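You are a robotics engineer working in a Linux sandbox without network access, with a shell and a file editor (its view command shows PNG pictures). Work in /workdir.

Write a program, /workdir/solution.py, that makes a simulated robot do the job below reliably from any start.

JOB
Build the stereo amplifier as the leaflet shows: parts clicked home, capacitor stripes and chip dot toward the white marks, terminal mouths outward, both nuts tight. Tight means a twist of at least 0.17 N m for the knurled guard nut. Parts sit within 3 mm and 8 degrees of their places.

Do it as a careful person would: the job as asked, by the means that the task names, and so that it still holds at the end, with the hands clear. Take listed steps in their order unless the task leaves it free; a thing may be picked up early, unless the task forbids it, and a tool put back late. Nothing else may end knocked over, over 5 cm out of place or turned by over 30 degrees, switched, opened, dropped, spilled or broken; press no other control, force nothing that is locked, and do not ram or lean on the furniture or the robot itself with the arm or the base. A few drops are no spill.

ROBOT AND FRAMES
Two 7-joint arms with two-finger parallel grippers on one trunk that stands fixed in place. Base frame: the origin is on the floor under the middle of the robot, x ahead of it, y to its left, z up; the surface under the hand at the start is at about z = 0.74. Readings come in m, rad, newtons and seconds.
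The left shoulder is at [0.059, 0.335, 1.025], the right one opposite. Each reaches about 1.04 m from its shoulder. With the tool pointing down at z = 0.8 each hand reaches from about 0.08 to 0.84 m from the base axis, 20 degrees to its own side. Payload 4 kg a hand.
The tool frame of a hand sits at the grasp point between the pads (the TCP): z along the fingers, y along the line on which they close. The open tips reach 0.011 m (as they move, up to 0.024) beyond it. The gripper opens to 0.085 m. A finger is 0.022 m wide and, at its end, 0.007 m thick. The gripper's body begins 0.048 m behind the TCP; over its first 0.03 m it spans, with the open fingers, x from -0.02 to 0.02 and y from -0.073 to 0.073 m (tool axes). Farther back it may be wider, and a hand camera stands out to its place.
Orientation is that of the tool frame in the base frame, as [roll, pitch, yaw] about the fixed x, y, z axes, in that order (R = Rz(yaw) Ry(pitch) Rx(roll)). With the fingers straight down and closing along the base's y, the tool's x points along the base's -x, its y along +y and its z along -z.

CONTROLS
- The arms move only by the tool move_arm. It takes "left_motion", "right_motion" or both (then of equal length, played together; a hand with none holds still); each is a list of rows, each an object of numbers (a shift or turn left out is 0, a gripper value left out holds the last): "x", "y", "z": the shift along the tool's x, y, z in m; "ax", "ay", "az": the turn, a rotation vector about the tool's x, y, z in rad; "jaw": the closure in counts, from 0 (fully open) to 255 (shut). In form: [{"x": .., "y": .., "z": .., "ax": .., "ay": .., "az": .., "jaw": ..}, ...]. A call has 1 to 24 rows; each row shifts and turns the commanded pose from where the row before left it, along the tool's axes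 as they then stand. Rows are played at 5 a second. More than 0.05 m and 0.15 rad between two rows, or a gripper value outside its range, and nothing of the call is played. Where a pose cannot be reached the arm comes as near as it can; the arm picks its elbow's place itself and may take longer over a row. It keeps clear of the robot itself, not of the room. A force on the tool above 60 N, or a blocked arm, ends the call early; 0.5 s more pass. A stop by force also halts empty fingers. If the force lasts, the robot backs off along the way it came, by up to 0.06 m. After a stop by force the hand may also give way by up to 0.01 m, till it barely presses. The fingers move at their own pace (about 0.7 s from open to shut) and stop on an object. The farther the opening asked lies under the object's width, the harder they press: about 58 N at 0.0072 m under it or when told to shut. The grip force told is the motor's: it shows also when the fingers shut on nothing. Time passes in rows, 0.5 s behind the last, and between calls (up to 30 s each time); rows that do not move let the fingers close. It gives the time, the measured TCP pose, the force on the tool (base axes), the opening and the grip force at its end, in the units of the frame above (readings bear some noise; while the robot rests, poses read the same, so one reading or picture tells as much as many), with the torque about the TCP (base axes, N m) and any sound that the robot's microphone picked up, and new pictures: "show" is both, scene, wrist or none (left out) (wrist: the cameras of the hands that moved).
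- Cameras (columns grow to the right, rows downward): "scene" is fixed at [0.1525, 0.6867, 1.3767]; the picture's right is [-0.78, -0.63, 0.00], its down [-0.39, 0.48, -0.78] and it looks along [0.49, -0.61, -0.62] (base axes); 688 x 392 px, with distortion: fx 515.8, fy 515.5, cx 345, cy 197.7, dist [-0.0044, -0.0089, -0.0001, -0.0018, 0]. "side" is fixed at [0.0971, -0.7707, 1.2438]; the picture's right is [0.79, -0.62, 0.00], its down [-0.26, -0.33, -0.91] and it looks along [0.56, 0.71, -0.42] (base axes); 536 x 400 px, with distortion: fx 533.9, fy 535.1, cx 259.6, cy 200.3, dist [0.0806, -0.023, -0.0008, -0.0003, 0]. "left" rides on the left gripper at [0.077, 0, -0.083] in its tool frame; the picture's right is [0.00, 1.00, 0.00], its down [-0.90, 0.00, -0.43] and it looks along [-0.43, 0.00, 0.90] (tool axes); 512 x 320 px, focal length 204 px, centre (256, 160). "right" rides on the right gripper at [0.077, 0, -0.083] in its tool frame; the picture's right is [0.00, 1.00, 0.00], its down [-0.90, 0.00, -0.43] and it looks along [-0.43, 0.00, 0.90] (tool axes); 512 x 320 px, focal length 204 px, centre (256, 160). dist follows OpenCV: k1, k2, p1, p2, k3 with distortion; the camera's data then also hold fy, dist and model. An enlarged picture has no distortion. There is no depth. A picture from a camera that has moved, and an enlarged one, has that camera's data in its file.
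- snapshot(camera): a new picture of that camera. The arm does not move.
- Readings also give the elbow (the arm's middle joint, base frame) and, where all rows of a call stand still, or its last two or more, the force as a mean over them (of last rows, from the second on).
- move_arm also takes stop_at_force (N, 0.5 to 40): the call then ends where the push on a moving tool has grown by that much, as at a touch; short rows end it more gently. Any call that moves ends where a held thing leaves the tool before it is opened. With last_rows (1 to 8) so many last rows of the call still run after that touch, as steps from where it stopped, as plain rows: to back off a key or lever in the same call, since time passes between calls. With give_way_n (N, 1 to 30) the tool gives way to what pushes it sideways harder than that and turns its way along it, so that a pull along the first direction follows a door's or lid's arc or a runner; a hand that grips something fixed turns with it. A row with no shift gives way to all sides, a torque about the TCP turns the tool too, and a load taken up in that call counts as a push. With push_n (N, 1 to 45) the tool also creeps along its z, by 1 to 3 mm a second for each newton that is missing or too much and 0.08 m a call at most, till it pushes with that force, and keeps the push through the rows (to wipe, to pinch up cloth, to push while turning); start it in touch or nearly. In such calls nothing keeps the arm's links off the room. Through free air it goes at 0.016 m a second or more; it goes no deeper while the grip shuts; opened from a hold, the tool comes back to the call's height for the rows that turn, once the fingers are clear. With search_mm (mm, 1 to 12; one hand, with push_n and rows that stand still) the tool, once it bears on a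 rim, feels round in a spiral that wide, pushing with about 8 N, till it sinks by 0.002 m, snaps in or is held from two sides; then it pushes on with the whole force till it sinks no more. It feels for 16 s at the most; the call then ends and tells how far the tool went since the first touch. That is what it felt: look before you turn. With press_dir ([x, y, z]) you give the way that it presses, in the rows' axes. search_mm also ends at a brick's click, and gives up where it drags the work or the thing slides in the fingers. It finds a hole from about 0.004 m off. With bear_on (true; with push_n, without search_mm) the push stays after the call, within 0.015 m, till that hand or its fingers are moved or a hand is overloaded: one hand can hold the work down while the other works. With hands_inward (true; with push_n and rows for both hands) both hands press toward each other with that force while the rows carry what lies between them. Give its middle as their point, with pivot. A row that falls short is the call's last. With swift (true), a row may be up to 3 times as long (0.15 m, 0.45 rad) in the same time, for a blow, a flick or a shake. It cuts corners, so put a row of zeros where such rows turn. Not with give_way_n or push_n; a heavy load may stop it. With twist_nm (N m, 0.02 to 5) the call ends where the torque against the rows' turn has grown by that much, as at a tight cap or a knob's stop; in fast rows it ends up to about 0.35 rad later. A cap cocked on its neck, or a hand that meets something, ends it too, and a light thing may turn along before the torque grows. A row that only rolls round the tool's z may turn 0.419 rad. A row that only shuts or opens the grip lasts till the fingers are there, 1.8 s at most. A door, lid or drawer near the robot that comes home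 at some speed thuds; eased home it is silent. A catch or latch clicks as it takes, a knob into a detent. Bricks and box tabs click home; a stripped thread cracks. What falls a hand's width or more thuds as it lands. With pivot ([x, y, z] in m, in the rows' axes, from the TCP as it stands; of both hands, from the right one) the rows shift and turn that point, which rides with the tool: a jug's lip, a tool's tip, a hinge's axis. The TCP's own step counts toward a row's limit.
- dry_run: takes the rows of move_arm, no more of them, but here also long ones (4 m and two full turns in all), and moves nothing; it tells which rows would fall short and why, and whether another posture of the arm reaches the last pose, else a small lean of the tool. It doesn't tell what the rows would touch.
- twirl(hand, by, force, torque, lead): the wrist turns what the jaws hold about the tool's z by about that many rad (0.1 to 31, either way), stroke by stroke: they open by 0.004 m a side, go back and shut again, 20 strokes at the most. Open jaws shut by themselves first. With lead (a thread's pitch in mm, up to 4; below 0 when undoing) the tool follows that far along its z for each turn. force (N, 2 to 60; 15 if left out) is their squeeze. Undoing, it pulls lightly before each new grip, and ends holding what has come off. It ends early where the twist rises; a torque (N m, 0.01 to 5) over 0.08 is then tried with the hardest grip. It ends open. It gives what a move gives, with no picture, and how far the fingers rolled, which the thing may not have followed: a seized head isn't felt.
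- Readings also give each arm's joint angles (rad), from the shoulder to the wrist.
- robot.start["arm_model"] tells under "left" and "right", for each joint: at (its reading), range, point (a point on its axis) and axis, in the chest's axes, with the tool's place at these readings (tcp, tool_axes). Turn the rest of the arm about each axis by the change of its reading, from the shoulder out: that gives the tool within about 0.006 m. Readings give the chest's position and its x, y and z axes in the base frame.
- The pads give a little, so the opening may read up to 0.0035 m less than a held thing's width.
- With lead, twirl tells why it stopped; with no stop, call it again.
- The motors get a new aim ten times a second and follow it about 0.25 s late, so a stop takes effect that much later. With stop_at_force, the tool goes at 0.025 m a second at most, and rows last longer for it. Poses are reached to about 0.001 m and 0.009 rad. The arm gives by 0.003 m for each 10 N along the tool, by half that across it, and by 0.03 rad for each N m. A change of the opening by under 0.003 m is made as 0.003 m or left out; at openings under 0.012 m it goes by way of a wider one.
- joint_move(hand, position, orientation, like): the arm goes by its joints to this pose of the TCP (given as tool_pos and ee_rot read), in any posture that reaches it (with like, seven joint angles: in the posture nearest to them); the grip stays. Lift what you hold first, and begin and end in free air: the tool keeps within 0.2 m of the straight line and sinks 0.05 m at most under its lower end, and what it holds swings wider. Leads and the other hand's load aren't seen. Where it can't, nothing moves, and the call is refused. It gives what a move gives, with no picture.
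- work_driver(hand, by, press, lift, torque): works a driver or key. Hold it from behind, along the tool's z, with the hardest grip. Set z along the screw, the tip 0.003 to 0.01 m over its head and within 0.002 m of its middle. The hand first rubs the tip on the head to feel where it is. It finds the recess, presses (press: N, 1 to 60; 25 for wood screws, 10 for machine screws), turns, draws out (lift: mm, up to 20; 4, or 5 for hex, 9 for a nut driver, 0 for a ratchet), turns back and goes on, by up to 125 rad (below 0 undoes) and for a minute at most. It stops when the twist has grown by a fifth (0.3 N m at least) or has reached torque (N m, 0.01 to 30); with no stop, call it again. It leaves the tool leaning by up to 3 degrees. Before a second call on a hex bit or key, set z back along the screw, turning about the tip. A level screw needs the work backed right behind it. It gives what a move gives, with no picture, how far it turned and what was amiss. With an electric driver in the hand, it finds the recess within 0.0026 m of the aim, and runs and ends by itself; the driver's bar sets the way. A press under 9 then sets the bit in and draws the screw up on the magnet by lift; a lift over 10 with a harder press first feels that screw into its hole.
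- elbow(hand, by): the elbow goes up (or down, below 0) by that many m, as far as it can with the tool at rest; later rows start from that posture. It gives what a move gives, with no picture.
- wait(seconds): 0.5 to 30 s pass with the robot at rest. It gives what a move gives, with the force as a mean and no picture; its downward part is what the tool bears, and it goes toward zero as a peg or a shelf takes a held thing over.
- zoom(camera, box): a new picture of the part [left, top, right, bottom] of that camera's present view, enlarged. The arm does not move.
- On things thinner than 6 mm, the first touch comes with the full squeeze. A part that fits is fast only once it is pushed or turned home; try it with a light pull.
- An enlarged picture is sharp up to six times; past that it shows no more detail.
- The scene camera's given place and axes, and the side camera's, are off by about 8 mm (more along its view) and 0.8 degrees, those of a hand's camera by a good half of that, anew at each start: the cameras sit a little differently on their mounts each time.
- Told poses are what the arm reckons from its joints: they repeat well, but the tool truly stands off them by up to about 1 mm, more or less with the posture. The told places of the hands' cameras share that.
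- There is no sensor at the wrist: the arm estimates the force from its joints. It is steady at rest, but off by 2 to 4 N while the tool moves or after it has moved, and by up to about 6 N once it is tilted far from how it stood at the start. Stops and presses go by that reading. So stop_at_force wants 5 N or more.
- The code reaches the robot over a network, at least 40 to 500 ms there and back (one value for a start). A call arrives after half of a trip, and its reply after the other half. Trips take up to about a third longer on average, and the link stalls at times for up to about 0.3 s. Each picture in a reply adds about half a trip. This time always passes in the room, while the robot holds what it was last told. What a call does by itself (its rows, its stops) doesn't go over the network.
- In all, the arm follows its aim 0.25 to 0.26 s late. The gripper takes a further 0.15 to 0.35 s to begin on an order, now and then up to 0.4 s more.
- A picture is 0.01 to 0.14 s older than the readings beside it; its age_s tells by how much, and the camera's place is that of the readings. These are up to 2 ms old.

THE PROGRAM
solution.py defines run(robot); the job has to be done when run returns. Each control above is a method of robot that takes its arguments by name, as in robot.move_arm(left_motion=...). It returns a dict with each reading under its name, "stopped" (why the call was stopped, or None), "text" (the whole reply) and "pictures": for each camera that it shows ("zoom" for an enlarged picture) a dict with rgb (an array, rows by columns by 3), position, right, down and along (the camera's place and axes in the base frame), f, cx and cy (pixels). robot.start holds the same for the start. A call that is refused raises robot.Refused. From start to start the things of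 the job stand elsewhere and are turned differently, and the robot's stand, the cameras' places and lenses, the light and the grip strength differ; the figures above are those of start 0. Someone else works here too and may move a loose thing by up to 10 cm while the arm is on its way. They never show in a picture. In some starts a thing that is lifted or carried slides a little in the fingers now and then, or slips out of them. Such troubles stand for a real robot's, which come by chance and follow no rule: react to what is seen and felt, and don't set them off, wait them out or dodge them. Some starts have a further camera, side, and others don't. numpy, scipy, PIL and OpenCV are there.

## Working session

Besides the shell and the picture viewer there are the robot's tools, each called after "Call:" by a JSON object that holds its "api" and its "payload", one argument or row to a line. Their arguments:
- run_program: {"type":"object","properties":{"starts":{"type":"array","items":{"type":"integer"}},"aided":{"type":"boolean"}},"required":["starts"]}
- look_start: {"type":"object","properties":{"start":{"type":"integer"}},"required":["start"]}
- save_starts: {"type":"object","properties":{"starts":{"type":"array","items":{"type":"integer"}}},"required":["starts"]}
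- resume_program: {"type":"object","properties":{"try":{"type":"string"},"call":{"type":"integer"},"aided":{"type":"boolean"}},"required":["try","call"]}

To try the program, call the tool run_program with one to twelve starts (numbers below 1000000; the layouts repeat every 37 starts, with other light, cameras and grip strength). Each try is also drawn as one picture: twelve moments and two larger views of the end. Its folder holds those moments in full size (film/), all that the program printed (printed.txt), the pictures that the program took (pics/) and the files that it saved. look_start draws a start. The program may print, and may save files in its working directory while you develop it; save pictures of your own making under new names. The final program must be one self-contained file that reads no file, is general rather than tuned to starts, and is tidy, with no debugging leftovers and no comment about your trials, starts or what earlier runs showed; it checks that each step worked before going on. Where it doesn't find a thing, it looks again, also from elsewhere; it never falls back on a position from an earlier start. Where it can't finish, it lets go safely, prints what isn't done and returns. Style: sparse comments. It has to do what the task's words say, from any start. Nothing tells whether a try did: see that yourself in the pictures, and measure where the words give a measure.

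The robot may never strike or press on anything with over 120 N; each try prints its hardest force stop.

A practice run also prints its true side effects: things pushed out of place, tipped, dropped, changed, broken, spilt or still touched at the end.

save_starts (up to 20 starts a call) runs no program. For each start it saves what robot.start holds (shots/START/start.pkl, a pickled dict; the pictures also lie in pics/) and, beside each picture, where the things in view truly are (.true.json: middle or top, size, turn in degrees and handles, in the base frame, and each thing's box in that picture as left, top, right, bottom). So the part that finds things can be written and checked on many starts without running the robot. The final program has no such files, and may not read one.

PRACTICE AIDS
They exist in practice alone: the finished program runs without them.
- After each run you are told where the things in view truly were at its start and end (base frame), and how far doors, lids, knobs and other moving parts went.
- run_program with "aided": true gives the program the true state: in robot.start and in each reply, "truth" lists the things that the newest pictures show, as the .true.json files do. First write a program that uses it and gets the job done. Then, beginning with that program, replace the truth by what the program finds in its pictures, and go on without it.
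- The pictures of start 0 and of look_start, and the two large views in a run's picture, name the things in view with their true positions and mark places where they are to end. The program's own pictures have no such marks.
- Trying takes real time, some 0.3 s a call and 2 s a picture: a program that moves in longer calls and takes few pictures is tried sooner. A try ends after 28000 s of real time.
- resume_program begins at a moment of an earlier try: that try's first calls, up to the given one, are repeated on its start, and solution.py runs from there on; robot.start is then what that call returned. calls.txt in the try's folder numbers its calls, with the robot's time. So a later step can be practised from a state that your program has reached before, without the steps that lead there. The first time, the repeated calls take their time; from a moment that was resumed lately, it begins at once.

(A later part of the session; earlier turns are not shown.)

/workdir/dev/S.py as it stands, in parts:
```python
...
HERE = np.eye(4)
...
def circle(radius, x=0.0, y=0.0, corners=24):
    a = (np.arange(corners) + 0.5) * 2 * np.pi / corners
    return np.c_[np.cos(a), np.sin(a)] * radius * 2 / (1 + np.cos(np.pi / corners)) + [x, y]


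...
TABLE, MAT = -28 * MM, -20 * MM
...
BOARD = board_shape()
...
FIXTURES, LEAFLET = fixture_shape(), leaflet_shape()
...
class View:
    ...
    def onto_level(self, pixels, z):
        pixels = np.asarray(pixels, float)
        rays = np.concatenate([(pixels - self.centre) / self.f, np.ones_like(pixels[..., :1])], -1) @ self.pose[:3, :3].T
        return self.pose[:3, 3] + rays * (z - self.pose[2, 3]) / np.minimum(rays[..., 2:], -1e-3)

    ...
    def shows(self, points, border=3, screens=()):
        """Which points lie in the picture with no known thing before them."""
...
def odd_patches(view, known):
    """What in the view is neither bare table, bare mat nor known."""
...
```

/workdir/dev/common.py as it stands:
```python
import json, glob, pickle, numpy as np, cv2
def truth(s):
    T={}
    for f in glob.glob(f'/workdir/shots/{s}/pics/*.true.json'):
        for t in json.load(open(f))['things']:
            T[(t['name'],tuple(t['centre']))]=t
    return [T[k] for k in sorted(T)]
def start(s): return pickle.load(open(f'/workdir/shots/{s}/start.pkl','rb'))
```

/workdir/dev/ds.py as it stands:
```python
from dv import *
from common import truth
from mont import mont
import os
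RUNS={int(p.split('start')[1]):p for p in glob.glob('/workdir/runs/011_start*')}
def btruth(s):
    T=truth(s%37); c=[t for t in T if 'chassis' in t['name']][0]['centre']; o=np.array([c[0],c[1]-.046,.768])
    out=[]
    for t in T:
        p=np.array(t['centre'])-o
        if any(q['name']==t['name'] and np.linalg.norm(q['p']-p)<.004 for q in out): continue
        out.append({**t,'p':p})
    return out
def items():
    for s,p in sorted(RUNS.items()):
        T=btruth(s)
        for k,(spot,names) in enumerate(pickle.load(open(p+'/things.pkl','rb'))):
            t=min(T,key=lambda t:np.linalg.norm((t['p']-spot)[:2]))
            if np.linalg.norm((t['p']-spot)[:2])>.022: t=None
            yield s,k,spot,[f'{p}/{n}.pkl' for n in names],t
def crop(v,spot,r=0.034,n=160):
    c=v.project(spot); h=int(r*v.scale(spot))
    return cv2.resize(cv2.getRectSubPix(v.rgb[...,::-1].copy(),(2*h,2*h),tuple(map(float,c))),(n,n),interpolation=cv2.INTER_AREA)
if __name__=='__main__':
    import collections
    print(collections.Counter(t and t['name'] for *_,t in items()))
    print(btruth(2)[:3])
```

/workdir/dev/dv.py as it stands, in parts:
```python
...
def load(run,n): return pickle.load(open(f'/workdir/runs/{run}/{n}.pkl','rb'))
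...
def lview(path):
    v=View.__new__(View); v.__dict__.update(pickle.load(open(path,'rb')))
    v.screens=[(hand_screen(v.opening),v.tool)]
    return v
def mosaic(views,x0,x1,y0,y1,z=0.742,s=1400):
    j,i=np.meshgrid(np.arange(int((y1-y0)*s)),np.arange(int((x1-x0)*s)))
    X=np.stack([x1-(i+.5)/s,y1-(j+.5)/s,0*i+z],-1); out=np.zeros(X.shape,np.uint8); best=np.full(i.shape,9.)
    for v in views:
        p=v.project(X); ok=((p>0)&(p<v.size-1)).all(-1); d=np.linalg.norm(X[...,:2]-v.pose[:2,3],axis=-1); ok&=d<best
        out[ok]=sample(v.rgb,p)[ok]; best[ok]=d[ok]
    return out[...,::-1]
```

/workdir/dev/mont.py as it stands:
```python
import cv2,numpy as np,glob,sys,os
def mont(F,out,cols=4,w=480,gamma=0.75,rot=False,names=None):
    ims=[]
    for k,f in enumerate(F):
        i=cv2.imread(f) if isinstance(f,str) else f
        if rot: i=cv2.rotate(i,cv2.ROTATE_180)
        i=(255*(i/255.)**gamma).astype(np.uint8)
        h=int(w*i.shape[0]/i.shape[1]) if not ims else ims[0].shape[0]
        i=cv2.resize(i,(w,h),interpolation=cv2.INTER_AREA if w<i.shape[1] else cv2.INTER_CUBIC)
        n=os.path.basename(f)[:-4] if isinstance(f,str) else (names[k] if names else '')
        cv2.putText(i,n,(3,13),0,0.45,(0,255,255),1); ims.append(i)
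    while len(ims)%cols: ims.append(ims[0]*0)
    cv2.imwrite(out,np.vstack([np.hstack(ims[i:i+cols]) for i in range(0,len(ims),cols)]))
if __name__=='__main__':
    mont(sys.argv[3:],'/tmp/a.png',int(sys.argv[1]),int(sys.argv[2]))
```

```bash
cd /workdir; grep -v -E '^\[[0-9]+\] (cal|sv|mount) ' runs/012_start8/log.txt | cut -c1-230 | head -150
```

```text
[51] leaflet 0.973 [203.43  46.33 -23.75   0.03  -0.37  -0.  ]
[55] plate 0.897 215.743 [136.16  45.89  -7.23  -1.81 -12.14  -2.05] plate_001
[141] exam [ 91.85 295.35 -16.  ] close_001 capacitor 0.934 119.344 34.428
[147] exam [ 88.87 296.72  -9.88] close_002 capacitor 0.857 114.224 68.890
[152] exam [  6.   291.44 -16.  ] close_003 relay 0.878 111.329 56.284
[158] exam [  5.55 290.65 -12.35] close_004 relay 0.867 100.187 99.491
[162] exam [ 89.34 377.73 -16.  ] close_005 fuse 0.876 56.109 18.007
[169] exam [ 90.01 377.13 -16.05] close_006 fuse 0.851 58.596 28.172
[172] exam [ 85.05 453.56 -16.  ] close_007 capacitor 0.844 148.815 87.793
[179] exam [ 83.7  453.82 -17.57] close_008 capacitor 0.832 136.269 61.024
[184] exam [-60.76 461.31 -16.  ] close_009 choke 0.872 70.612 56.789
[190] exam [-62.75 460.1  -22.46] close_010 choke 0.859 68.767 58.483
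[194] exam [-151.81  271.11  -16.  ] close_011 choke 0.853 54.481 30.649
[201] exam [-151.22  271.78  -21.  ] close_012 choke 0.818 57.786 56.111
[207] exam [-207.93 -102.15  -16.  ] close_013 volume knob 0.773 90.168 75.918
[213] exam [-209.25 -100.93  -20.45] close_014 volume knob 0.784 91.988 65.007
[217] exam [-179.41 -299.01  -16.  ] close_015 sleeve 0.893 83.566 67.651
[225] exam [-181.21 -292.05   -5.33] close_016 sleeve 0.895 79.877 79.877
[228] exam [ -84.77 -240.81  -16.  ] close_017 tone knob 0.868 72.798 45.080
[235] exam [ -88.41 -238.    -10.68] close_018 tone knob 0.857 71.110 44.809
[241] exam [ -32.39 -182.33  -16.  ] close_019 nut 0.866 45.314 29.283
[250] exam [ -34.47 -181.44  -13.76] close_020 nut 0.820 39.535 39.535
[255] exam [ 133.39 -100.32  -16.  ] close_021 terminal 0.922 121.600 86.441
[261] exam [ 128.23 -101.32  -12.87] close_022 terminal 0.880 116.584 84.790
[267] exam [ -25.59 -351.48  -16.  ] close_023 sleeve 0.817 72.497 60.074
[273] exam [ -25.31 -360.04   -5.93] close_024 sleeve 0.845 75.212 75.212
[280] exam [184.79 -98.43 -16.  ] close_025 terminal 0.462 -49.691 -49.691
[289] exam [184.79 -98.43 -16.  ] close_026 terminal 0.841 108.047 93.496
[295] exam [ 112.63 -169.47  -16.  ] close_027 nut 0.800 39.558 23.772
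[302] exam [ 110.09 -169.09  -12.65] close_028 nut 0.845 43.195 43.195
[308] exam [ 11.2  388.79 -16.  ] close_029 chip 0.795 90.808 56.909
[314] exam [ 11.29 388.71 -15.17] close_030 chip 0.887 116.001 92.070
[318] exam [168.83 437.85 -16.  ] close_031 heat sink 0.595 61.718 14.777
[327] exam [168.83 437.85 -16.  ] close_032 heat sink 0.895 216.120 216.120
[336] exam [  54.41 -332.74  -16.  ] close_033 tone knob 0.334 -17.296 -17.296
[343] exam [  54.41 -332.74  -16.  ] close_034 tone knob 0.216 -19.976 -19.976
[351] exam [ -12.04 -371.81  -16.  ] close_035 tone knob 0.329 -6.315 -6.315
[357] exam [ -12.04 -371.81  -16.  ] close_036 tone knob 0.301 -9.570 -9.570
[364] exam [ 140.45 -105.77  -16.  ] close_037 None 0 0 []
[370] exam [ 140.45 -105.77  -16.  ] close_038 None 0 0 []
[377] exam [ 140.45 -105.77  -16.  ] close_039 None 0 0 []
[384] exam [ -25.17 -189.96  -16.  ] close_040 tone knob 0.621 -36.578 -36.578
[392] exam [ -25.17 -189.96  -16.  ] close_041 None 0 0 []
[399] exam [ -25.17 -189.96  -16.  ] close_042 None 0 0 []
[403] exam [ -75.64 -246.43  -16.  ] close_043 tone knob 0.648 5.346 5.346
[410] exam [ -75.64 -246.43  -16.  ] close_044 None 0 0 []
[416] exam [ -75.64 -246.43  -16.  ] close_045 None 0 0 []
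[422] exam [ 122.73 -175.61  -16.  ] close_046 tone knob 0.081 -39.178 -39.178
[429] exam [ 122.73 -175.61  -16.  ] close_047 tone knob 0.178 -30.146 -30.146
[433] exam [ 195.92 -107.29  -16.  ] close_048 tone knob 0.391 -19.171 -19.171
[440] exam [ 195.92 -107.29  -16.  ] close_049 tone knob 0.461 1.191 1.191
[456] exam [ 195.92 -107.29  -16.  ] close_050 None 0 0 []
[462] exam [103.06 302.95 -16.  ] close_051 tone knob 0.713 11.038 4.682
[476] exam [103.06 302.95 -16.  ] close_052 tone knob 0.569 -2.445 -2.445
[480] exam [ 15.57 295.48 -16.  ] close_053 tone knob 0.537 -3.713 -3.713
[485] exam [ 15.57 295.48 -16.  ] close_054 None 0 0 []
[494] exam [ 15.57 295.48 -16.  ] close_055 None 0 0 []
[494] missing ['tone knob']
[494] CHECKPOINT found time 476.500
[494] == PLAN relay left 0 0 1.742 True [0. 1. 1.]
[500] sight sight_001 0.877 87.681 [-0.04  0.72  0.01] [0.05 0.29 0.26]
[503] down None [ 0.45 -1.89  0.98  0.51 -0.72  7.03] [ 0.1 -0.8  1.2] 22.500
[507] grip 15.600 15.500 [-1.32  0.04  0.58] [-0.13 -0.29  0.37 -0.5   1.23  0.01] 45.300
[508] lift 15.600 [-1.7 -1.   0. ] 45.300
[519] hand 0.761 -39.448 [ 0.56  0.04 -0.53] [-0.03  2.54  0.06]
[519] board hover_001 0.809 482 [-0.34 -0.81  0.7 ] [ 0.12 -0.03 -0.04] rim 4.800
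[530] above [-0.83  0.85  7.72] F [-0.1 -0.2  0.5] w 15.600 None left joints allow a turn about the tool's z of: [5.76, -1.571]
[534] touch [0.58 0.52 3.62] F [-0.2 -0.3  1. ] w 15.600 stopped in row 4 (left hand): the force on the tool changed by as much as was asked; the commanded pose now lies on the row's line, as far along as the tool got left joints 
[539] push12 [0.74 0.36 3.23] F [-2.72  0.62 10.02] w 15.600 None left joints allow a turn about the tool's z of: [5.76, -1.571]
[545] push22 [0.7  0.1  3.13] F [-6.37  2.58 20.62] w 15.600 None left joints allow a turn about the tool's z of: [5.76, -1.571]
[551] push32 [ 0.6  -0.11  1.93] F [-9.26  4.29 30.02] w 15.600 None left joints allow a turn about the tool's z of: [5.76, -1.571] | heard: snap
[557] push45 [ 0.6  -0.26  1.34] F [-13.9    7.09  42.8 ] w 15.600 None left joints allow a turn about the tool's z of: [5.76, -1.571]
[564] open [ 0.66 -0.22  1.34] F [-0.42  0.4   0.68] w 22.500 None left joints allow a turn about the tool's z of: [5.76, -1.571]
[565] TROUBLE relay the left hand didn't get where it should: None
[567] CHECKPOINT rela0 time 517.400
[568] == PLAN fuse left 50 -40 10.325 True [ 0. 85.  4.]
[577] sight sight_002 0.881 54.638 [0.07 0.43 0.02] [-0.23  0.07  0.01]
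[580] down None [ 1.76 -0.64 -1.13  1.96 -0.46  5.45] [-1.1 -0.4  4.2] 25.200
[587] grip 18.900 19.000 [-1.62 -0.72  2.07] [ 0.21  0.12 -0.17 -0.04  1.5  -2.28] 50.000
[588] lift 18.900 [-1.4 -1.4  3.5] 50.100
[606] hand 0.754 -107.781 [ 0.93  0.17 -0.04] [-0.06 -3.85  0.02]
[606] board hover_002 0.841 640 [ 1.   -0.93  1.04] [-0.11  0.01  0.05] rim 6.000
[617] above [-0.49 84.46 12.25] F [-2.3 -1.6  2.2] w 18.900 None left joints allow a turn about the tool's z of: [5.411, -2.269]
[621] touch [ 0.07 84.69  6.99] F [-0.9 -1.8  0.9] w 18.900 stopped in row 4 (left hand): the force on the tool changed by as much as was asked; the commanded pose now lies on the row's line, as far along as the tool got left join
[627] push12 [ 0.24 84.73  6.35] F [-3.56  0.86 10.39] w 18.900 None left joints allow a turn about the tool's z of: [5.934, -2.094]
[632] push22 [ 1.64 84.35  4.57] F [-5.95  2.13 20.07] w 18.900 None left joints allow a turn about the tool's z of: [5.934, -2.094]
[637] push32 [ 1.91 84.32  4.56] F [-9.05  3.68 30.45] w 18.900 None left joints allow a turn about the tool's z of: [5.934, -2.094]
[643] push45 [ 2.18 84.    4.52] F [-14.31   4.96  43.47] w 18.900 None left joints allow a turn about the tool's z of: [5.76, -2.094]
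[650] open [ 0.45 85.33 -3.28] F [-12.6    3.47  38.07] w 25.500 None left joints allow a turn about the tool's z of: [5.76, -2.094]
[652] TROUBLE fuse the left hand didn't get where it should: stopped in row 2 (left hand): the held thing left the tool; the commanded pose is now the measured one
[654] CHECKPOINT fuse0 time 563.800
[654] == PLAN chip left 0 0 2.332 True [48.  0.  1.]
[660] sight sight_003 0.959 132.577 [ 0.64 -0.85  0.09] [ 0.03 -0.04 -0.13]
[663] down None [ 0.03 -0.49  0.18 -2.09 -0.1   0.05] [-0.8 -0.2  0.7] 22.800
[669] grip 15.900 16.000 [-1.22 -0.12  0.18] [ 0.01  0.28  0.08 -2.09 -0.1   0.05] 55.100
[671] lift 15.900 [-1.3 -0.8 -0.1] 55.100
[675] TROUBLE chip the left hand didn't get where it should: stopped in row 4 (left hand): the held thing left the tool; the commanded pose is now the measured one
[677] CHECKPOINT chip0 time 582.300
[682] == PLAN terminal right 0 0 1.788 False [-205.84   96.59  -21.18]
[699] TROUBLE terminal the right hand finds no way
[701] CHECKPOINT term0 time 595.900
[706] == PLAN terminal right 0 0 1.788 False [-205.84   96.59  -21.18]
[715] TROUBLE terminal the right hand finds no way
[717] CHECKPOINT term1 time 604.100
[717] == PLAN choke left 0 0 2.067 True [ 0. 43.  1.]
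[725] sight sight_004 0.844 53.133 [ 0.26 -0.73  0.06] [ 0.08 -0.18  0.17]
[728] down None [ 0.38  0.12 -0.25  3.38  4.08  2.51] [-0.1  0.4  0.4] 23.700
[733] grip 16.800 17.000 [-1.03  0.16  1.1 ] [ 0.23 -0.27 -0.35 -7.62 -0.92  1.5 ] 50.600
[735] lift 16.800 [-2.  -0.7 -0.6] 50.800
[742] hand 0.826 22.222 [-0.01 -0.01  0.83] [-0.01  2.01  0.03]
[743] board hover_003 0.750 524 [ 1.01 -0.63  0.55] [-0.06  0.16 -0.04] rim 4.800
[755] above [ 0.24 42.77  7.7 ] F [-1.9  0.4  0.5] w 16.800 None left joints allow a turn about the tool's z of: [4.189, -2.443]
[758] touch [-0.55 42.57  5.3 ] F [-0.2  0.2  1.6] w 16.800 stopped in row 3 (left hand): the force on the tool changed by as much as was asked; the commanded pose now lies on the row's line, as far along as the tool got left join
[764] push12 [-0.52 42.53  5.1 ] F [-3.93  1.82 10.4 ] w 16.800 None left joints allow a turn about the tool's z of: [4.189, -2.443]
[770] push22 [-0.45 42.23  4.9 ] F [-7.2   3.93 20.63] w 16.800 None left joints allow a turn about the tool's z of: [4.189, -2.443]
[775] push32 [ 0.42 42.32  1.21] F [-10.01   5.69  28.16] w 16.800 None left joints allow a turn about the tool's z of: [4.363, -2.443] | heard: snap
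[781] push45 [ 1.26 42.45 -1.09] F [-12.86   7.99  41.55] w 16.800 None left joints allow a turn about the tool's z of: [4.363, -2.443]
[789] open [ 1.26 42.39 -1.19] F [-0.96 -0.78  1.41] w 23.700 None left joints allow a turn about the tool's z of: [4.189, -2.443]
[790] TROUBLE choke the left hand didn't get where it should: None
[792] CHECKPOINT chok0 time 645.800
[793] == PLAN choke left 0 0 2.067 True [  0. -41.   1.]
[797] sight sight_005 0.086 -29.891 [ 1.77 -1.18  0.01] [0.   0.01 1.61]
[797] TROUBLE choke the choke isn't where it was
[799] CHECKPOINT chok1 time 652.600
[801] == PLAN capacitor left 0 0 2.001 False [-211.07  102.5   -16.63]
[810] sight sight_006 0.846 136.165 [0.37 0.3  0.02] [-0.59 -0.63  0.12]
[813] down None [-0.7   1.01  0.08 -3.59 -0.41  2.94] [-0.7 -0.8  0.3] 28.800
[816] grip 21.900 22.000 [-1.    0.09 -0.5 ] [-0.12  0.05  0.09 -3.53 -0.38 -6.06] 48.800
[818] lift 21.900 [-0.9  0.2  0.5] 48.500
[827] hand 0.806 105.371 [-0.39  0.17  0.81] [-0.08  0.59 -0.38]
[830] put stopped in row 3 (left hand): the force on the tool changed by as much as was asked; the commanded pose now lies on the row's line, as far along as the tool got [ 0.6  -0.75 -0.92] [0.1 0.  1.9]
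[840] exam [-199.51   89.22  -17.53] close_056 capacitor 0.824 93.217 27.541
[851] exam [-201.32   91.7   -17.21] close_057 capacitor 0.792 101.768 37.599
[851] == PLAN capacitor right 60 -30 4.532 True [48. 61.  1.]
[865] sight sight_007 0.855 100.029 [0.51 0.69 0.3 ] [-0.14  0.09  0.14]
[868] down None [-1.23  0.61 -1.15  1.9   3.21 -1.12] [ 0.9  1.8 -0.4] 29.100
[872] grip 21.900 22.000 [0.94 2.91 0.71] [ 0.31 -0.04 -0.28 -0.17 -5.8   2.34] 54.900
[873] lift 21.900 [-1.2  2.7 -0.5] 54.900
[889] hand 0.531 21.934 [-0.4  -0.06  0.3 ] [0.37 3.05 0.01]
[889] board hover_004 0.683 512 [ 0.12 -1.37  0.94] [-0.16 -0.19 -0.03] rim 4.800
[897] above [48.37 61.12  7.55] F [0.  2.5 0.2] w 21.900 None right joints allow a turn about the tool's z of: [1.745, -5.585]
[901] touch [48.39 62.3   4.68] F [1.2 2.4 1.5] w 21.900 stopped in row 4 (right hand): the force on the tool changed by as much as was asked; the commanded pose now lies on the row's line, as far along as the tool got right joint
[906] push12 [48.45 62.58  4.08] F [-2.12  0.15  9.66] w 21.900 None right joints allow a turn about the tool's z of: [1.745, -5.585]
[911] push22 [48.11 64.17  2.84] F [-6.18  0.17 18.54] w 21.900 None right joints allow a turn about the tool's z of: [1.745, -5.585] | heard: snap
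[916] push32 [48.28 64.95 -0.95] F [-9.42 -2.14 29.12] w 21.900 None right joints allow a turn about the tool's z of: [1.745, -5.585]
[922] push45 [48.41 66.03 -6.14] F [-14.91  -5.18  39.9 ] w 21.900 None right joints allow a turn about the tool's z of: [1.92, -5.585]
[931] open [48.41 65.83 -6.24] F [-0.64  1.48  0.34] w 28.500 None right joints allow a turn about the tool's z of: [1.745, -5.585]
[932] TROUBLE capacitor the right hand didn't get where it should: None
[934] CHECKPOINT capa0 time 748.700
[938] == PLAN capacitor left -10 -10 1.808 False [-181.07  -37.5   -16.63]
```

View /workdir/runs/012_start8/film.png

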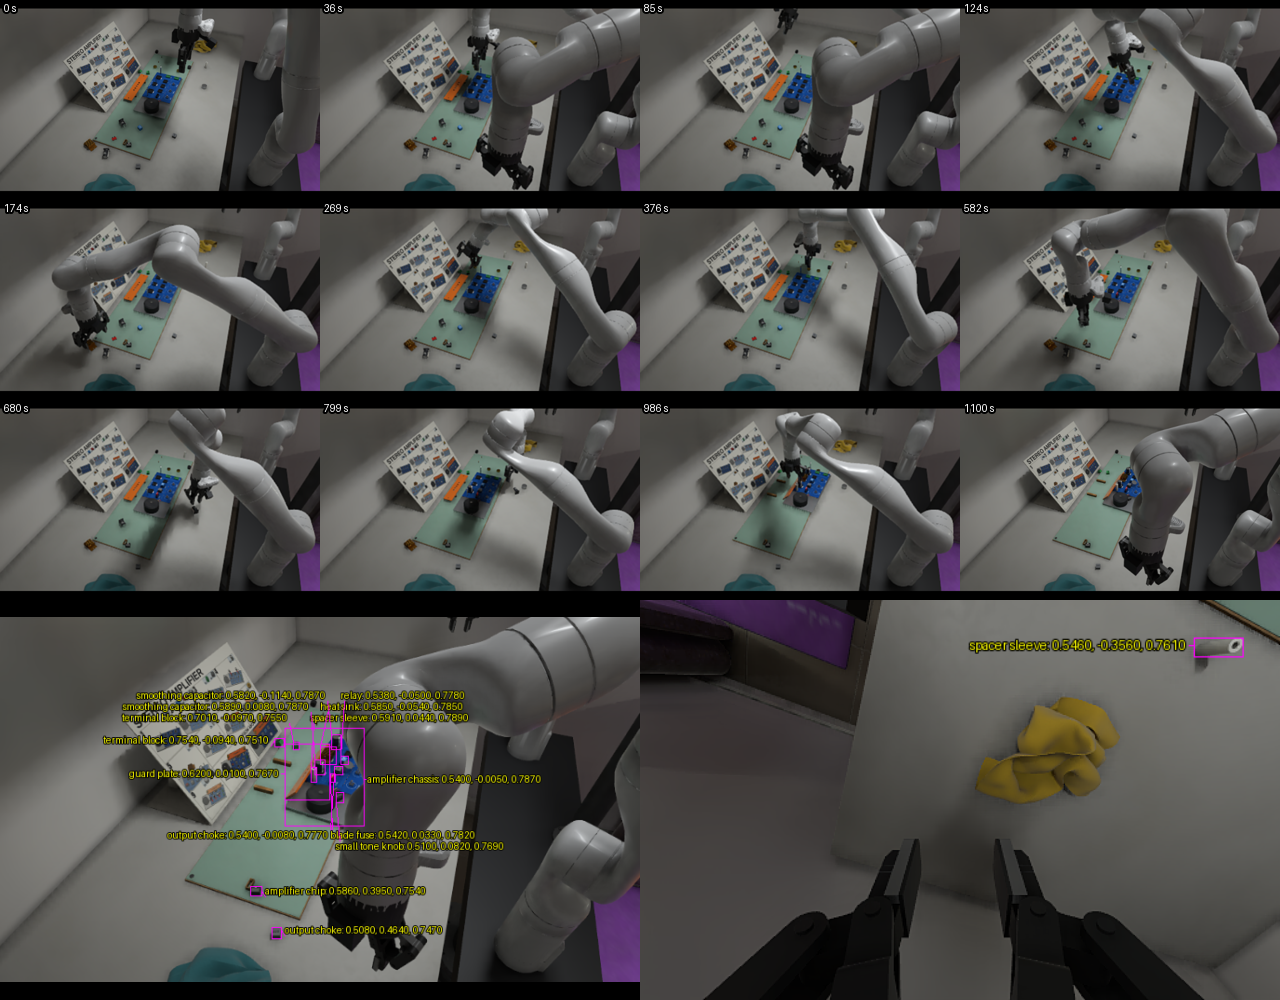

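```bash
cd /workdir; grep -v -E '^\[[0-9]+\] (cal|sv|mount|exam) ' runs/012_start8/log.txt | sed -E 's/(left|right) joint.*z of: \[[^]]*\]//; s/: the force on the tool changed.*got//; s/; the commanded.*//' | awk -F'[][]' '$2>=938' | grep -v -E 'CHECKPOINT|\] (down|lift) ' | cut -c1-170
```

```text
[938] == PLAN capacitor left -10 -10 1.808 False [-181.07  -37.5   -16.63]
[954] sight sight_008 0.807 95.856 [-0.12  0.31  0.03] [-0.76 -0.19  0.06]
[964] grip 21.900 22.000 [-1.04 -0.44  0.11] [-0.28  0.83 -0.13  3.59  1.51  4.29] 48.600
[980] hand 0.829 107.760 [-0.1   0.2   0.33] [-0.24  0.07 -0.17]
[983] put None [-2.04 -0.98  1.52] [ 0.4 -0.7  0.7]
[1004] == PLAN capacitor right 50 -40 4.379 True [ 48. -61.   1.]
[1017] sight sight_009 0.816 66.090 [0.67 0.33 0.2 ] [0.6  0.01 0.1 ]
[1025] grip 21.900 22.000 [ 2.   -0.29 -1.71] [ 0.4  -0.09 -0.93 -2.29  0.8  -3.36] 49.000
[1041] hand 0.488 -36.228 [0.11 0.02 0.32] [ 0.62  0.46 -0.23]
[1041] board hover_005 0.660 921 [ 0.45 -1.1   0.88] [-0.18 -0.12 -0.12] rim 4.800
[1051] above [ 48.07 -60.89   7.57] F [ 1.4  0.9 -0.9] w 21.900 None 
[1055] touch [ 48.27 -60.08   3.92] F [-0.3  3.2  0.7] w 21.900 stopped in row 4 (right hand)
[1060] push12 [ 48.38 -59.86   3.75] F [-3.67  1.56 10.73] w 21.900 None 
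[1065] push22 [ 48.54 -59.79   3.26] F [-6.52  0.35 20.31] w 21.900 None 
[1070] push32 [ 48.09 -59.08   2.3 ] F [-9.52 -3.28 29.8 ] w 21.900 None  | heard: snap
[1076] push45 [ 48.31 -58.12  -2.49] F [-12.66  -5.19  40.99] w 21.900 None 
[1084] open [ 48.33 -58.12  -2.59] F [0.94 0.97 2.84] w 28.500 None 
[1086] TROUBLE capacitor the right hand didn't get where it should: None
[1088] == PLAN heat sink left 10 10 1.795 True [48.   0.  13.5]
[1102] sight sight_010 0.857 158.259 [-0.15  0.76  0.17] [-0.24 -0.   -0.09]
[1109] grip 30.000 30.000 [-0.77 -2.18  0.96] [-0.3  -0.26 -0.5  -0.23 -3.1   7.78] 51.800
[1120] hand 0.488 10.567 [ 0.51  0.17 -0.3 ] [ 0.05  0.76 -0.01]
[1120] board hover_006 0.723 559 [1.36 0.09 0.65] [-0.15  0.14  0.02] rim 12.500
[1125] above [48.28 -0.19 28.45] F [-0.3 -1.6  0.3] w 30.000 None 
[1129] touch [47.17 -0.32 11.44] F [ 3.5 -1.3  2.3] w 30.000 None 
[1134] push12 [47.06 -0.19  6.16] F [1.62 0.55 7.78] w 30.000 None 
[1139] push22 [47.26 -0.29  6.08] F [-3.17  3.92 20.16] w 30.000 None 
[1146] push32 [47.33 -0.39  5.98] F [-6.39  6.66 29.88] w 30.000 None 
[1152] push45 [47.69 -1.49  2.88] F [-10.05   8.83  40.84] w 30.000 None 
[1160] open [47.9  -1.59  2.48] F [ 0.91 -1.65  0.97] w 36.900 None 
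[1161] TROUBLE heat sink the left hand didn't get where it should: None
[1166] == PLAN sleeve left 10 10 2.427 True [48.  97.  41.3]
[1172] sight sight_011 0.903 72.921 [ 0.26  0.27 -0.04] [0.01 0.1  2.52]
[1178] grip 12.900 13.000 [-0.75 -1.71  0.1 ] [-0.24  0.15 -0.22  2.97  1.12  1.88] 50.000
[1202] TROUBLE sleeve the left hand didn't get where it should: None
[1208] == PLAN sleeve left 10 10 2.427 True [ 48.  -97.   41.3]
[1226] TROUBLE sleeve the left hand didn't get where it should: None
[1228] == PLAN guard plate left 10 10 2.444 True [48.  0. 42.]
[1235] sight sight_012 0.904 145.307 [ 0.18 -1.06  0.29] [ 0.41 -0.24  0.1 ]
[1246] grip 45.900 46.000 [ 0.71 -1.   -0.13] [-0.05  0.13 -0.5  -2.05  2.97  3.33] 52.200
[1256] hand 0.865 94.815 [0.03 0.12 0.66] [-0.01  0.33 -0.34]
[1256] board hover_007 0.182 560 [ 0.07  0.93 -0.53] [ 0.07 -0.04  0.41] rim 17.000
[1264] above [48.18  0.18 60.73] F [ 1.3 -0.7  1. ] w 45.900 None 
[1270] touch [47.99  0.41 42.63] F [-1.3 -1.8  2.1] w 45.900 stopped in row 7 (left hand)
[1278] open [48.01  0.39 42.63] F [-1.33 -1.7   1.17] w 52.500 None 
[1281] seated seated_001 0.120 -393.096 [48.41 -0.22 38.06] [ 0.19 -0.49 -0.07]
[1281] == PLAN nut left 0 0 3.864 True [48. 97. 47.]
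[1292] sight sight_013 0.815 36.027 [ 0.63 -0.41  0.01] [-0.01 -0.01  0.18]
[1299] TROUBLE nut the fingers met something beside the nut
[1301] == PLAN nut right 0 0 3.030 True [ 48. -97.  47.]
[1309] TROUBLE nut the left hand finds no way
[1311] == PLAN volume knob left 0 0 2.208 True [-50. -31.   7.]
[1321] sight sight_014 0.770 70.970 [-0.4  1.  -0. ] [-0.19 -0.01  0.69]
[1330] grip 28.800 29.600 [-0.81  1.31  8.96] [ 0.86  0.32 -1.6  -0.6   8.05  2.  ] 46.600
[1342] hand 0.299 -40.949 [ 1.37 -0.14 -0.23] [-0.12 -5.35  0.  ]
[1342] board hover_008 0.144 567 [-0.77  0.06  0.36] [ 0.02  0.02 -0.03] rim 10.000
[1349] above [-50.06 -30.94  19.41] F [-0.4 -1.9 -0.3] w 28.800 None 
[1352] touch [-49.61 -31.65  18.01] F [-0.9 -0.3  1.1] w 28.800 stopped in row 3 (left hand)
[1359] push12 [-49.38 -31.88  17.59] F [-3.03  1.64  9.77] w 28.800 None 
[1366] push22 [-48.61 -32.85  17.18] F [-4.57  4.36 19.93] w 28.800 None 
[1373] push32 [-48.31 -33.08  16.98] F [-6.94  7.43 30.24] w 28.800 None 
[1381] push45 [-47.79 -33.53  16.67] F [-10.48  10.76  42.89] w 28.800 None 
[1392] open [-46.89 -33.28  17.27] F [ 0.   -0.49  1.08] w 36.900 None 
[1394] TROUBLE volume knob the left hand didn't get where it should: None
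[1396] == PLAN tone knob right 0 0 2.302 True [-50.  75.   7.]
[1408] sight sight_015 0.830 66.245 [ 2.52 -1.9  -0.13] [0.01 0.   5.94]
[1418] grip 20.400 21.000 [-0.45  1.27 -0.18] [ 0.41  0.28  0.85 -2.68  0.07  0.12] 55.000
[1430] hand 0.664 36.703 [-1.05 -0.1   0.1 ] [-0.04  2.3  -0.  ]
[1430] board hover_009 0.110 417 [0.24 1.28 0.28] [-0.01  0.02  0.04] rim 10.000
[1435] TROUBLE tone knob the right hand didn't get where it should: None
[1443] == PLAN tone knob right 0 0 2.302 True [-50.  25.   7.]
[1448] sight sight_016 0.035 -54.188 [-0.77  1.25 -0.  ] [-0.01  0.    0.22]
[1448] TROUBLE tone knob the tone knob isn't where it was
```

```bash
cd /workdir/runs/012_start8; ls | grep -v pkl | tr '\n' ' '; ls film pics | head -30 | tr '\n' ' '; echo; grep CHECKPOINT log.txt | tail -9; awk '{print substr($0,1,200)}' calls.txt | sed -n '640,690p'
```

```text
calls.txt capa0.ck capa1.ck chip0.ck chok0.ck chok1.ck film film.png found.ck fuse0.ck guar0.ck heat0.ck log.txt nut0.ck nut1.ck pics printed.txt rela0.ck slee0.ck slee1.ck solution.py term0.ck term1.ck tone0.ck tone1.ck volu0.ck film: 00_0s.png 01_36s.png 02_85s.png 03_124s.png 04_174s.png 05_269s.png 06_376s.png 07_582s.png 08_680s.png 09_799s.png 10_986s.png 11_1100s.png  pics: 000_left.json 000_left.png 000_right.json 000_right.png 000_scene.json 000_scene.png 000_side.json 000_side.png 001_left.json 001_left.png 002_right.json 002_right.png 008_zoom.json 008_zoom.png 013_zoom.json 
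[1164] CHECKPOINT heat0 time 911.200
[1206] CHECKPOINT slee0 time 940.500
[1228] CHECKPOINT slee1 time 957.100
[1281] CHECKPOINT guar0 time 988.300
[1301] CHECKPOINT nut0 time 1005.300
[1311] CHECKPOINT nut1 time 1011.800
[1396] CHECKPOINT volu0 time 1057.600
[1443] CHECKPOINT tone0 time 1087.600
[1450] CHECKPOINT tone1 time 1094.600
640 870.7 s dry_run
641 875.4 s move_arm
642 876.5 s wait
643 876.6 s zoom
644 877.5 s move_arm
645 879.5 s move_arm
646 880.5 s move_arm
647 881.5 s move_arm
648 882.5 s move_arm
649 883.5 s move_arm
650 885.0 s move_arm
651 886.1 s move_arm
652 886.3 s dry_run
653 890.5 s move_arm
654 891.6 s wait
655 891.7 s zoom
656 892.9 s move_arm
657 893.9 s move_arm
658 894.9 s move_arm
659 895.9 s move_arm
660 897.5 s move_arm
661 899.4 s move_arm
662 901.2 s move_arm
663 903.0 s move_arm
664 904.8 s move_arm
665 905.8 s move_arm
666 908.0 s move_arm
667 909.0 s move_arm
668 910.2 s move_arm
669 911.2 s move_arm
670 913.5 s dry_run
671 916.7 s move_arm
672 917.8 s wait
673 917.9 s zoom
674 918.8 s move_arm
675 921.0 s move_arm
676 922.0 s move_arm
677 923.0 s move_arm
678 924.4 s move_arm
679 925.4 s move_arm
680 925.7 s dry_run
681 931.1 s move_arm
682 936.8 s move_arm
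683 937.8 s move_arm
684 939.5 s move_arm
685 940.5 s move_arm
686 944.0 s elbow
687 944.1 s dry_run
688 949.7 s move_arm
689 954.9 s move_arm
690 956.1 s move_arm
```

```bash
cd /workdir/dev; cat > q.py <<'E'
from ds import *
R='/workdir/runs/012_start8/'
mont([lview(R+n+'.pkl').rgb[...,::-1] for n in ['hover_001','hover_002','hover_003','hover_004','hover_005','hover_006','hover_007','seated_001','hover_008']],'/tmp/a.png',3,440,names=['relay','fuse','choke','cap','cap','sink','plate','seated','vol'])
E
python3 q.py; grep -E 'TROUBLE (sleeve|nut|tone)' ../runs/012_start8/log.txt | cut -c1-300
```

```text
[1202] TROUBLE sleeve the left hand didn't get where it should: None
[1226] TROUBLE sleeve the left hand didn't get where it should: None
[1299] TROUBLE nut the fingers met something beside the nut
[1309] TROUBLE nut the left hand finds no way
[1435] TROUBLE tone knob the right hand didn't get where it should: None
[1448] TROUBLE tone knob the tone knob isn't where it was
```

View /tmp/a.png

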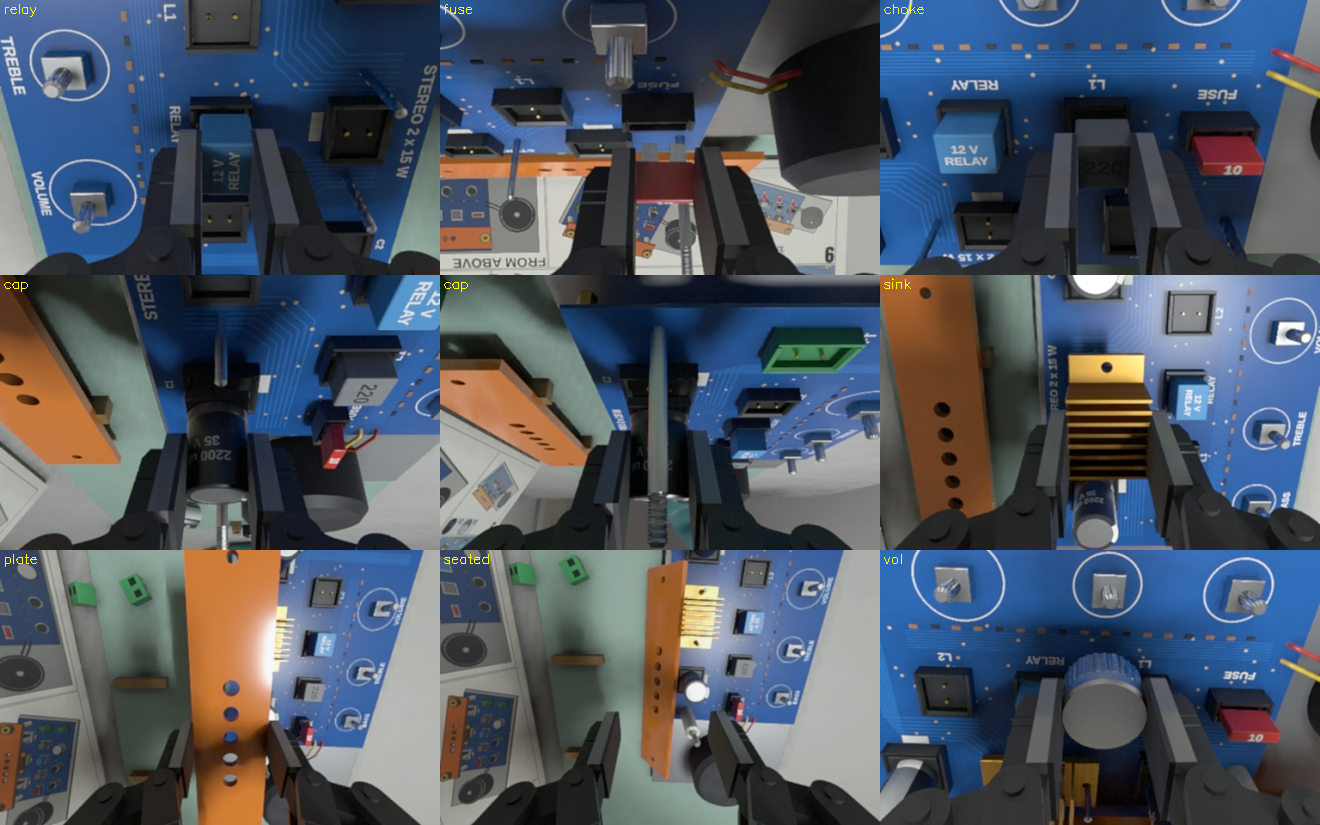

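```bash
cd /workdir
cd dev; cat > q.py <<'E'
from ds import *
R='/workdir/runs/012_start8/'
vs=[lview(f) for f in sorted(glob.glob(R+'sv_*.pkl'))]
m=mosaic(vs,-.36,.36,-.6,.66,-.02,950); m=np.ascontiguousarray((255*(m/255.)**.7).astype(np.uint8))
for t in pickle.load(open(R+'found.ck','rb'))['things']: cv2.circle(m,(int((.66-t['spot'][1])*950),int((.36-t['spot'][0])*950)),22,(0,0,255),1)
cv2.imwrite('/tmp/a.png',m)
E
python3 q.py
```

```text
(no output)
```

View /tmp/a.png

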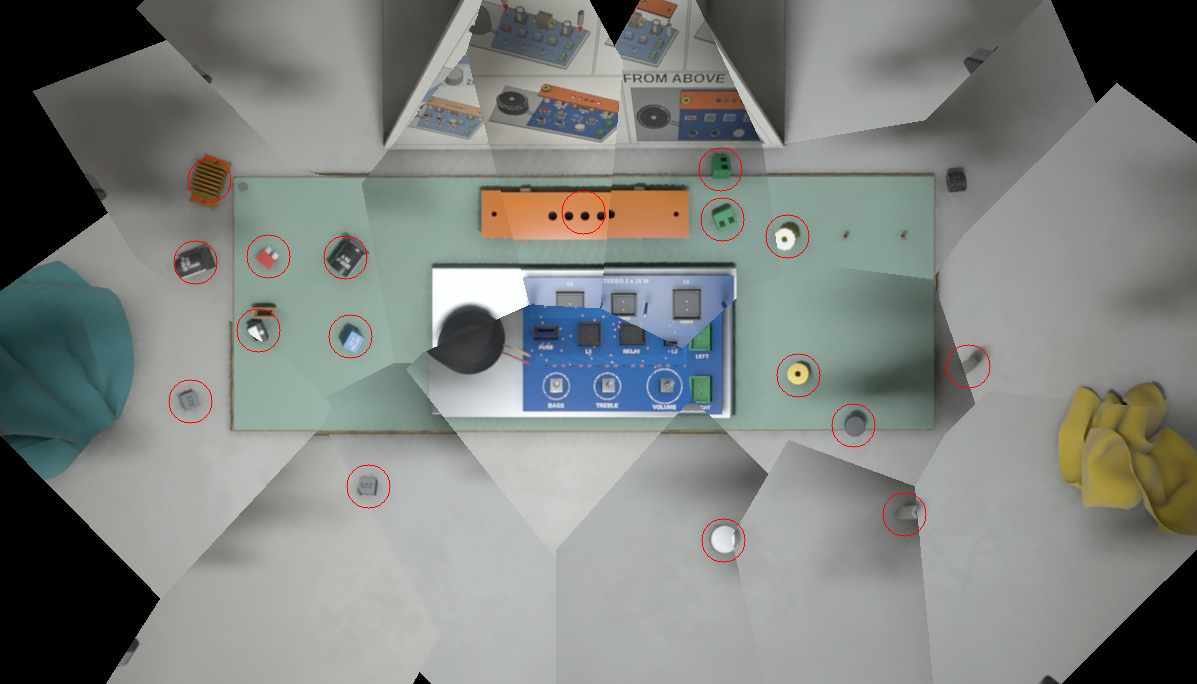

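```bash
cd /workdir/dev; cat > q.py <<'E'
from ds import *
np.set_printoptions(precision=2,suppress=True)
R='/workdir/runs/012_start8/'
leaf=pickle.load(open(R+'frames.pkl','rb'))[0]; p=np.array([.17,-.347,-.018]); ims=[]
for f in sorted(glob.glob(R+'sv_*.pkl')):
    v=lview(f)
    if not v.shows(p[None])[0]: continue
    ims.append(crop(v,p,.06,300))
    for q in odd_patches(v,[(FIXTURES,HERE),(BOARD,HERE),(LEAFLET,leaf)]):
        P=v.onto_level(q.pixels,MAT+.004)
        if np.linalg.norm(P-p,axis=1).min()<.03: print(f[-7:],P.mean(0)*1e3,q[1:])
mont(ims,'/tmp/a.png',len(ims),300)
E
python3 q.py
```

```text
002.pkl [ 173.31 -315.82  -16.  ] (np.float64(33.9156302208571), np.float64(231.0444132896516), np.False_, np.float32(0.016478382))
```

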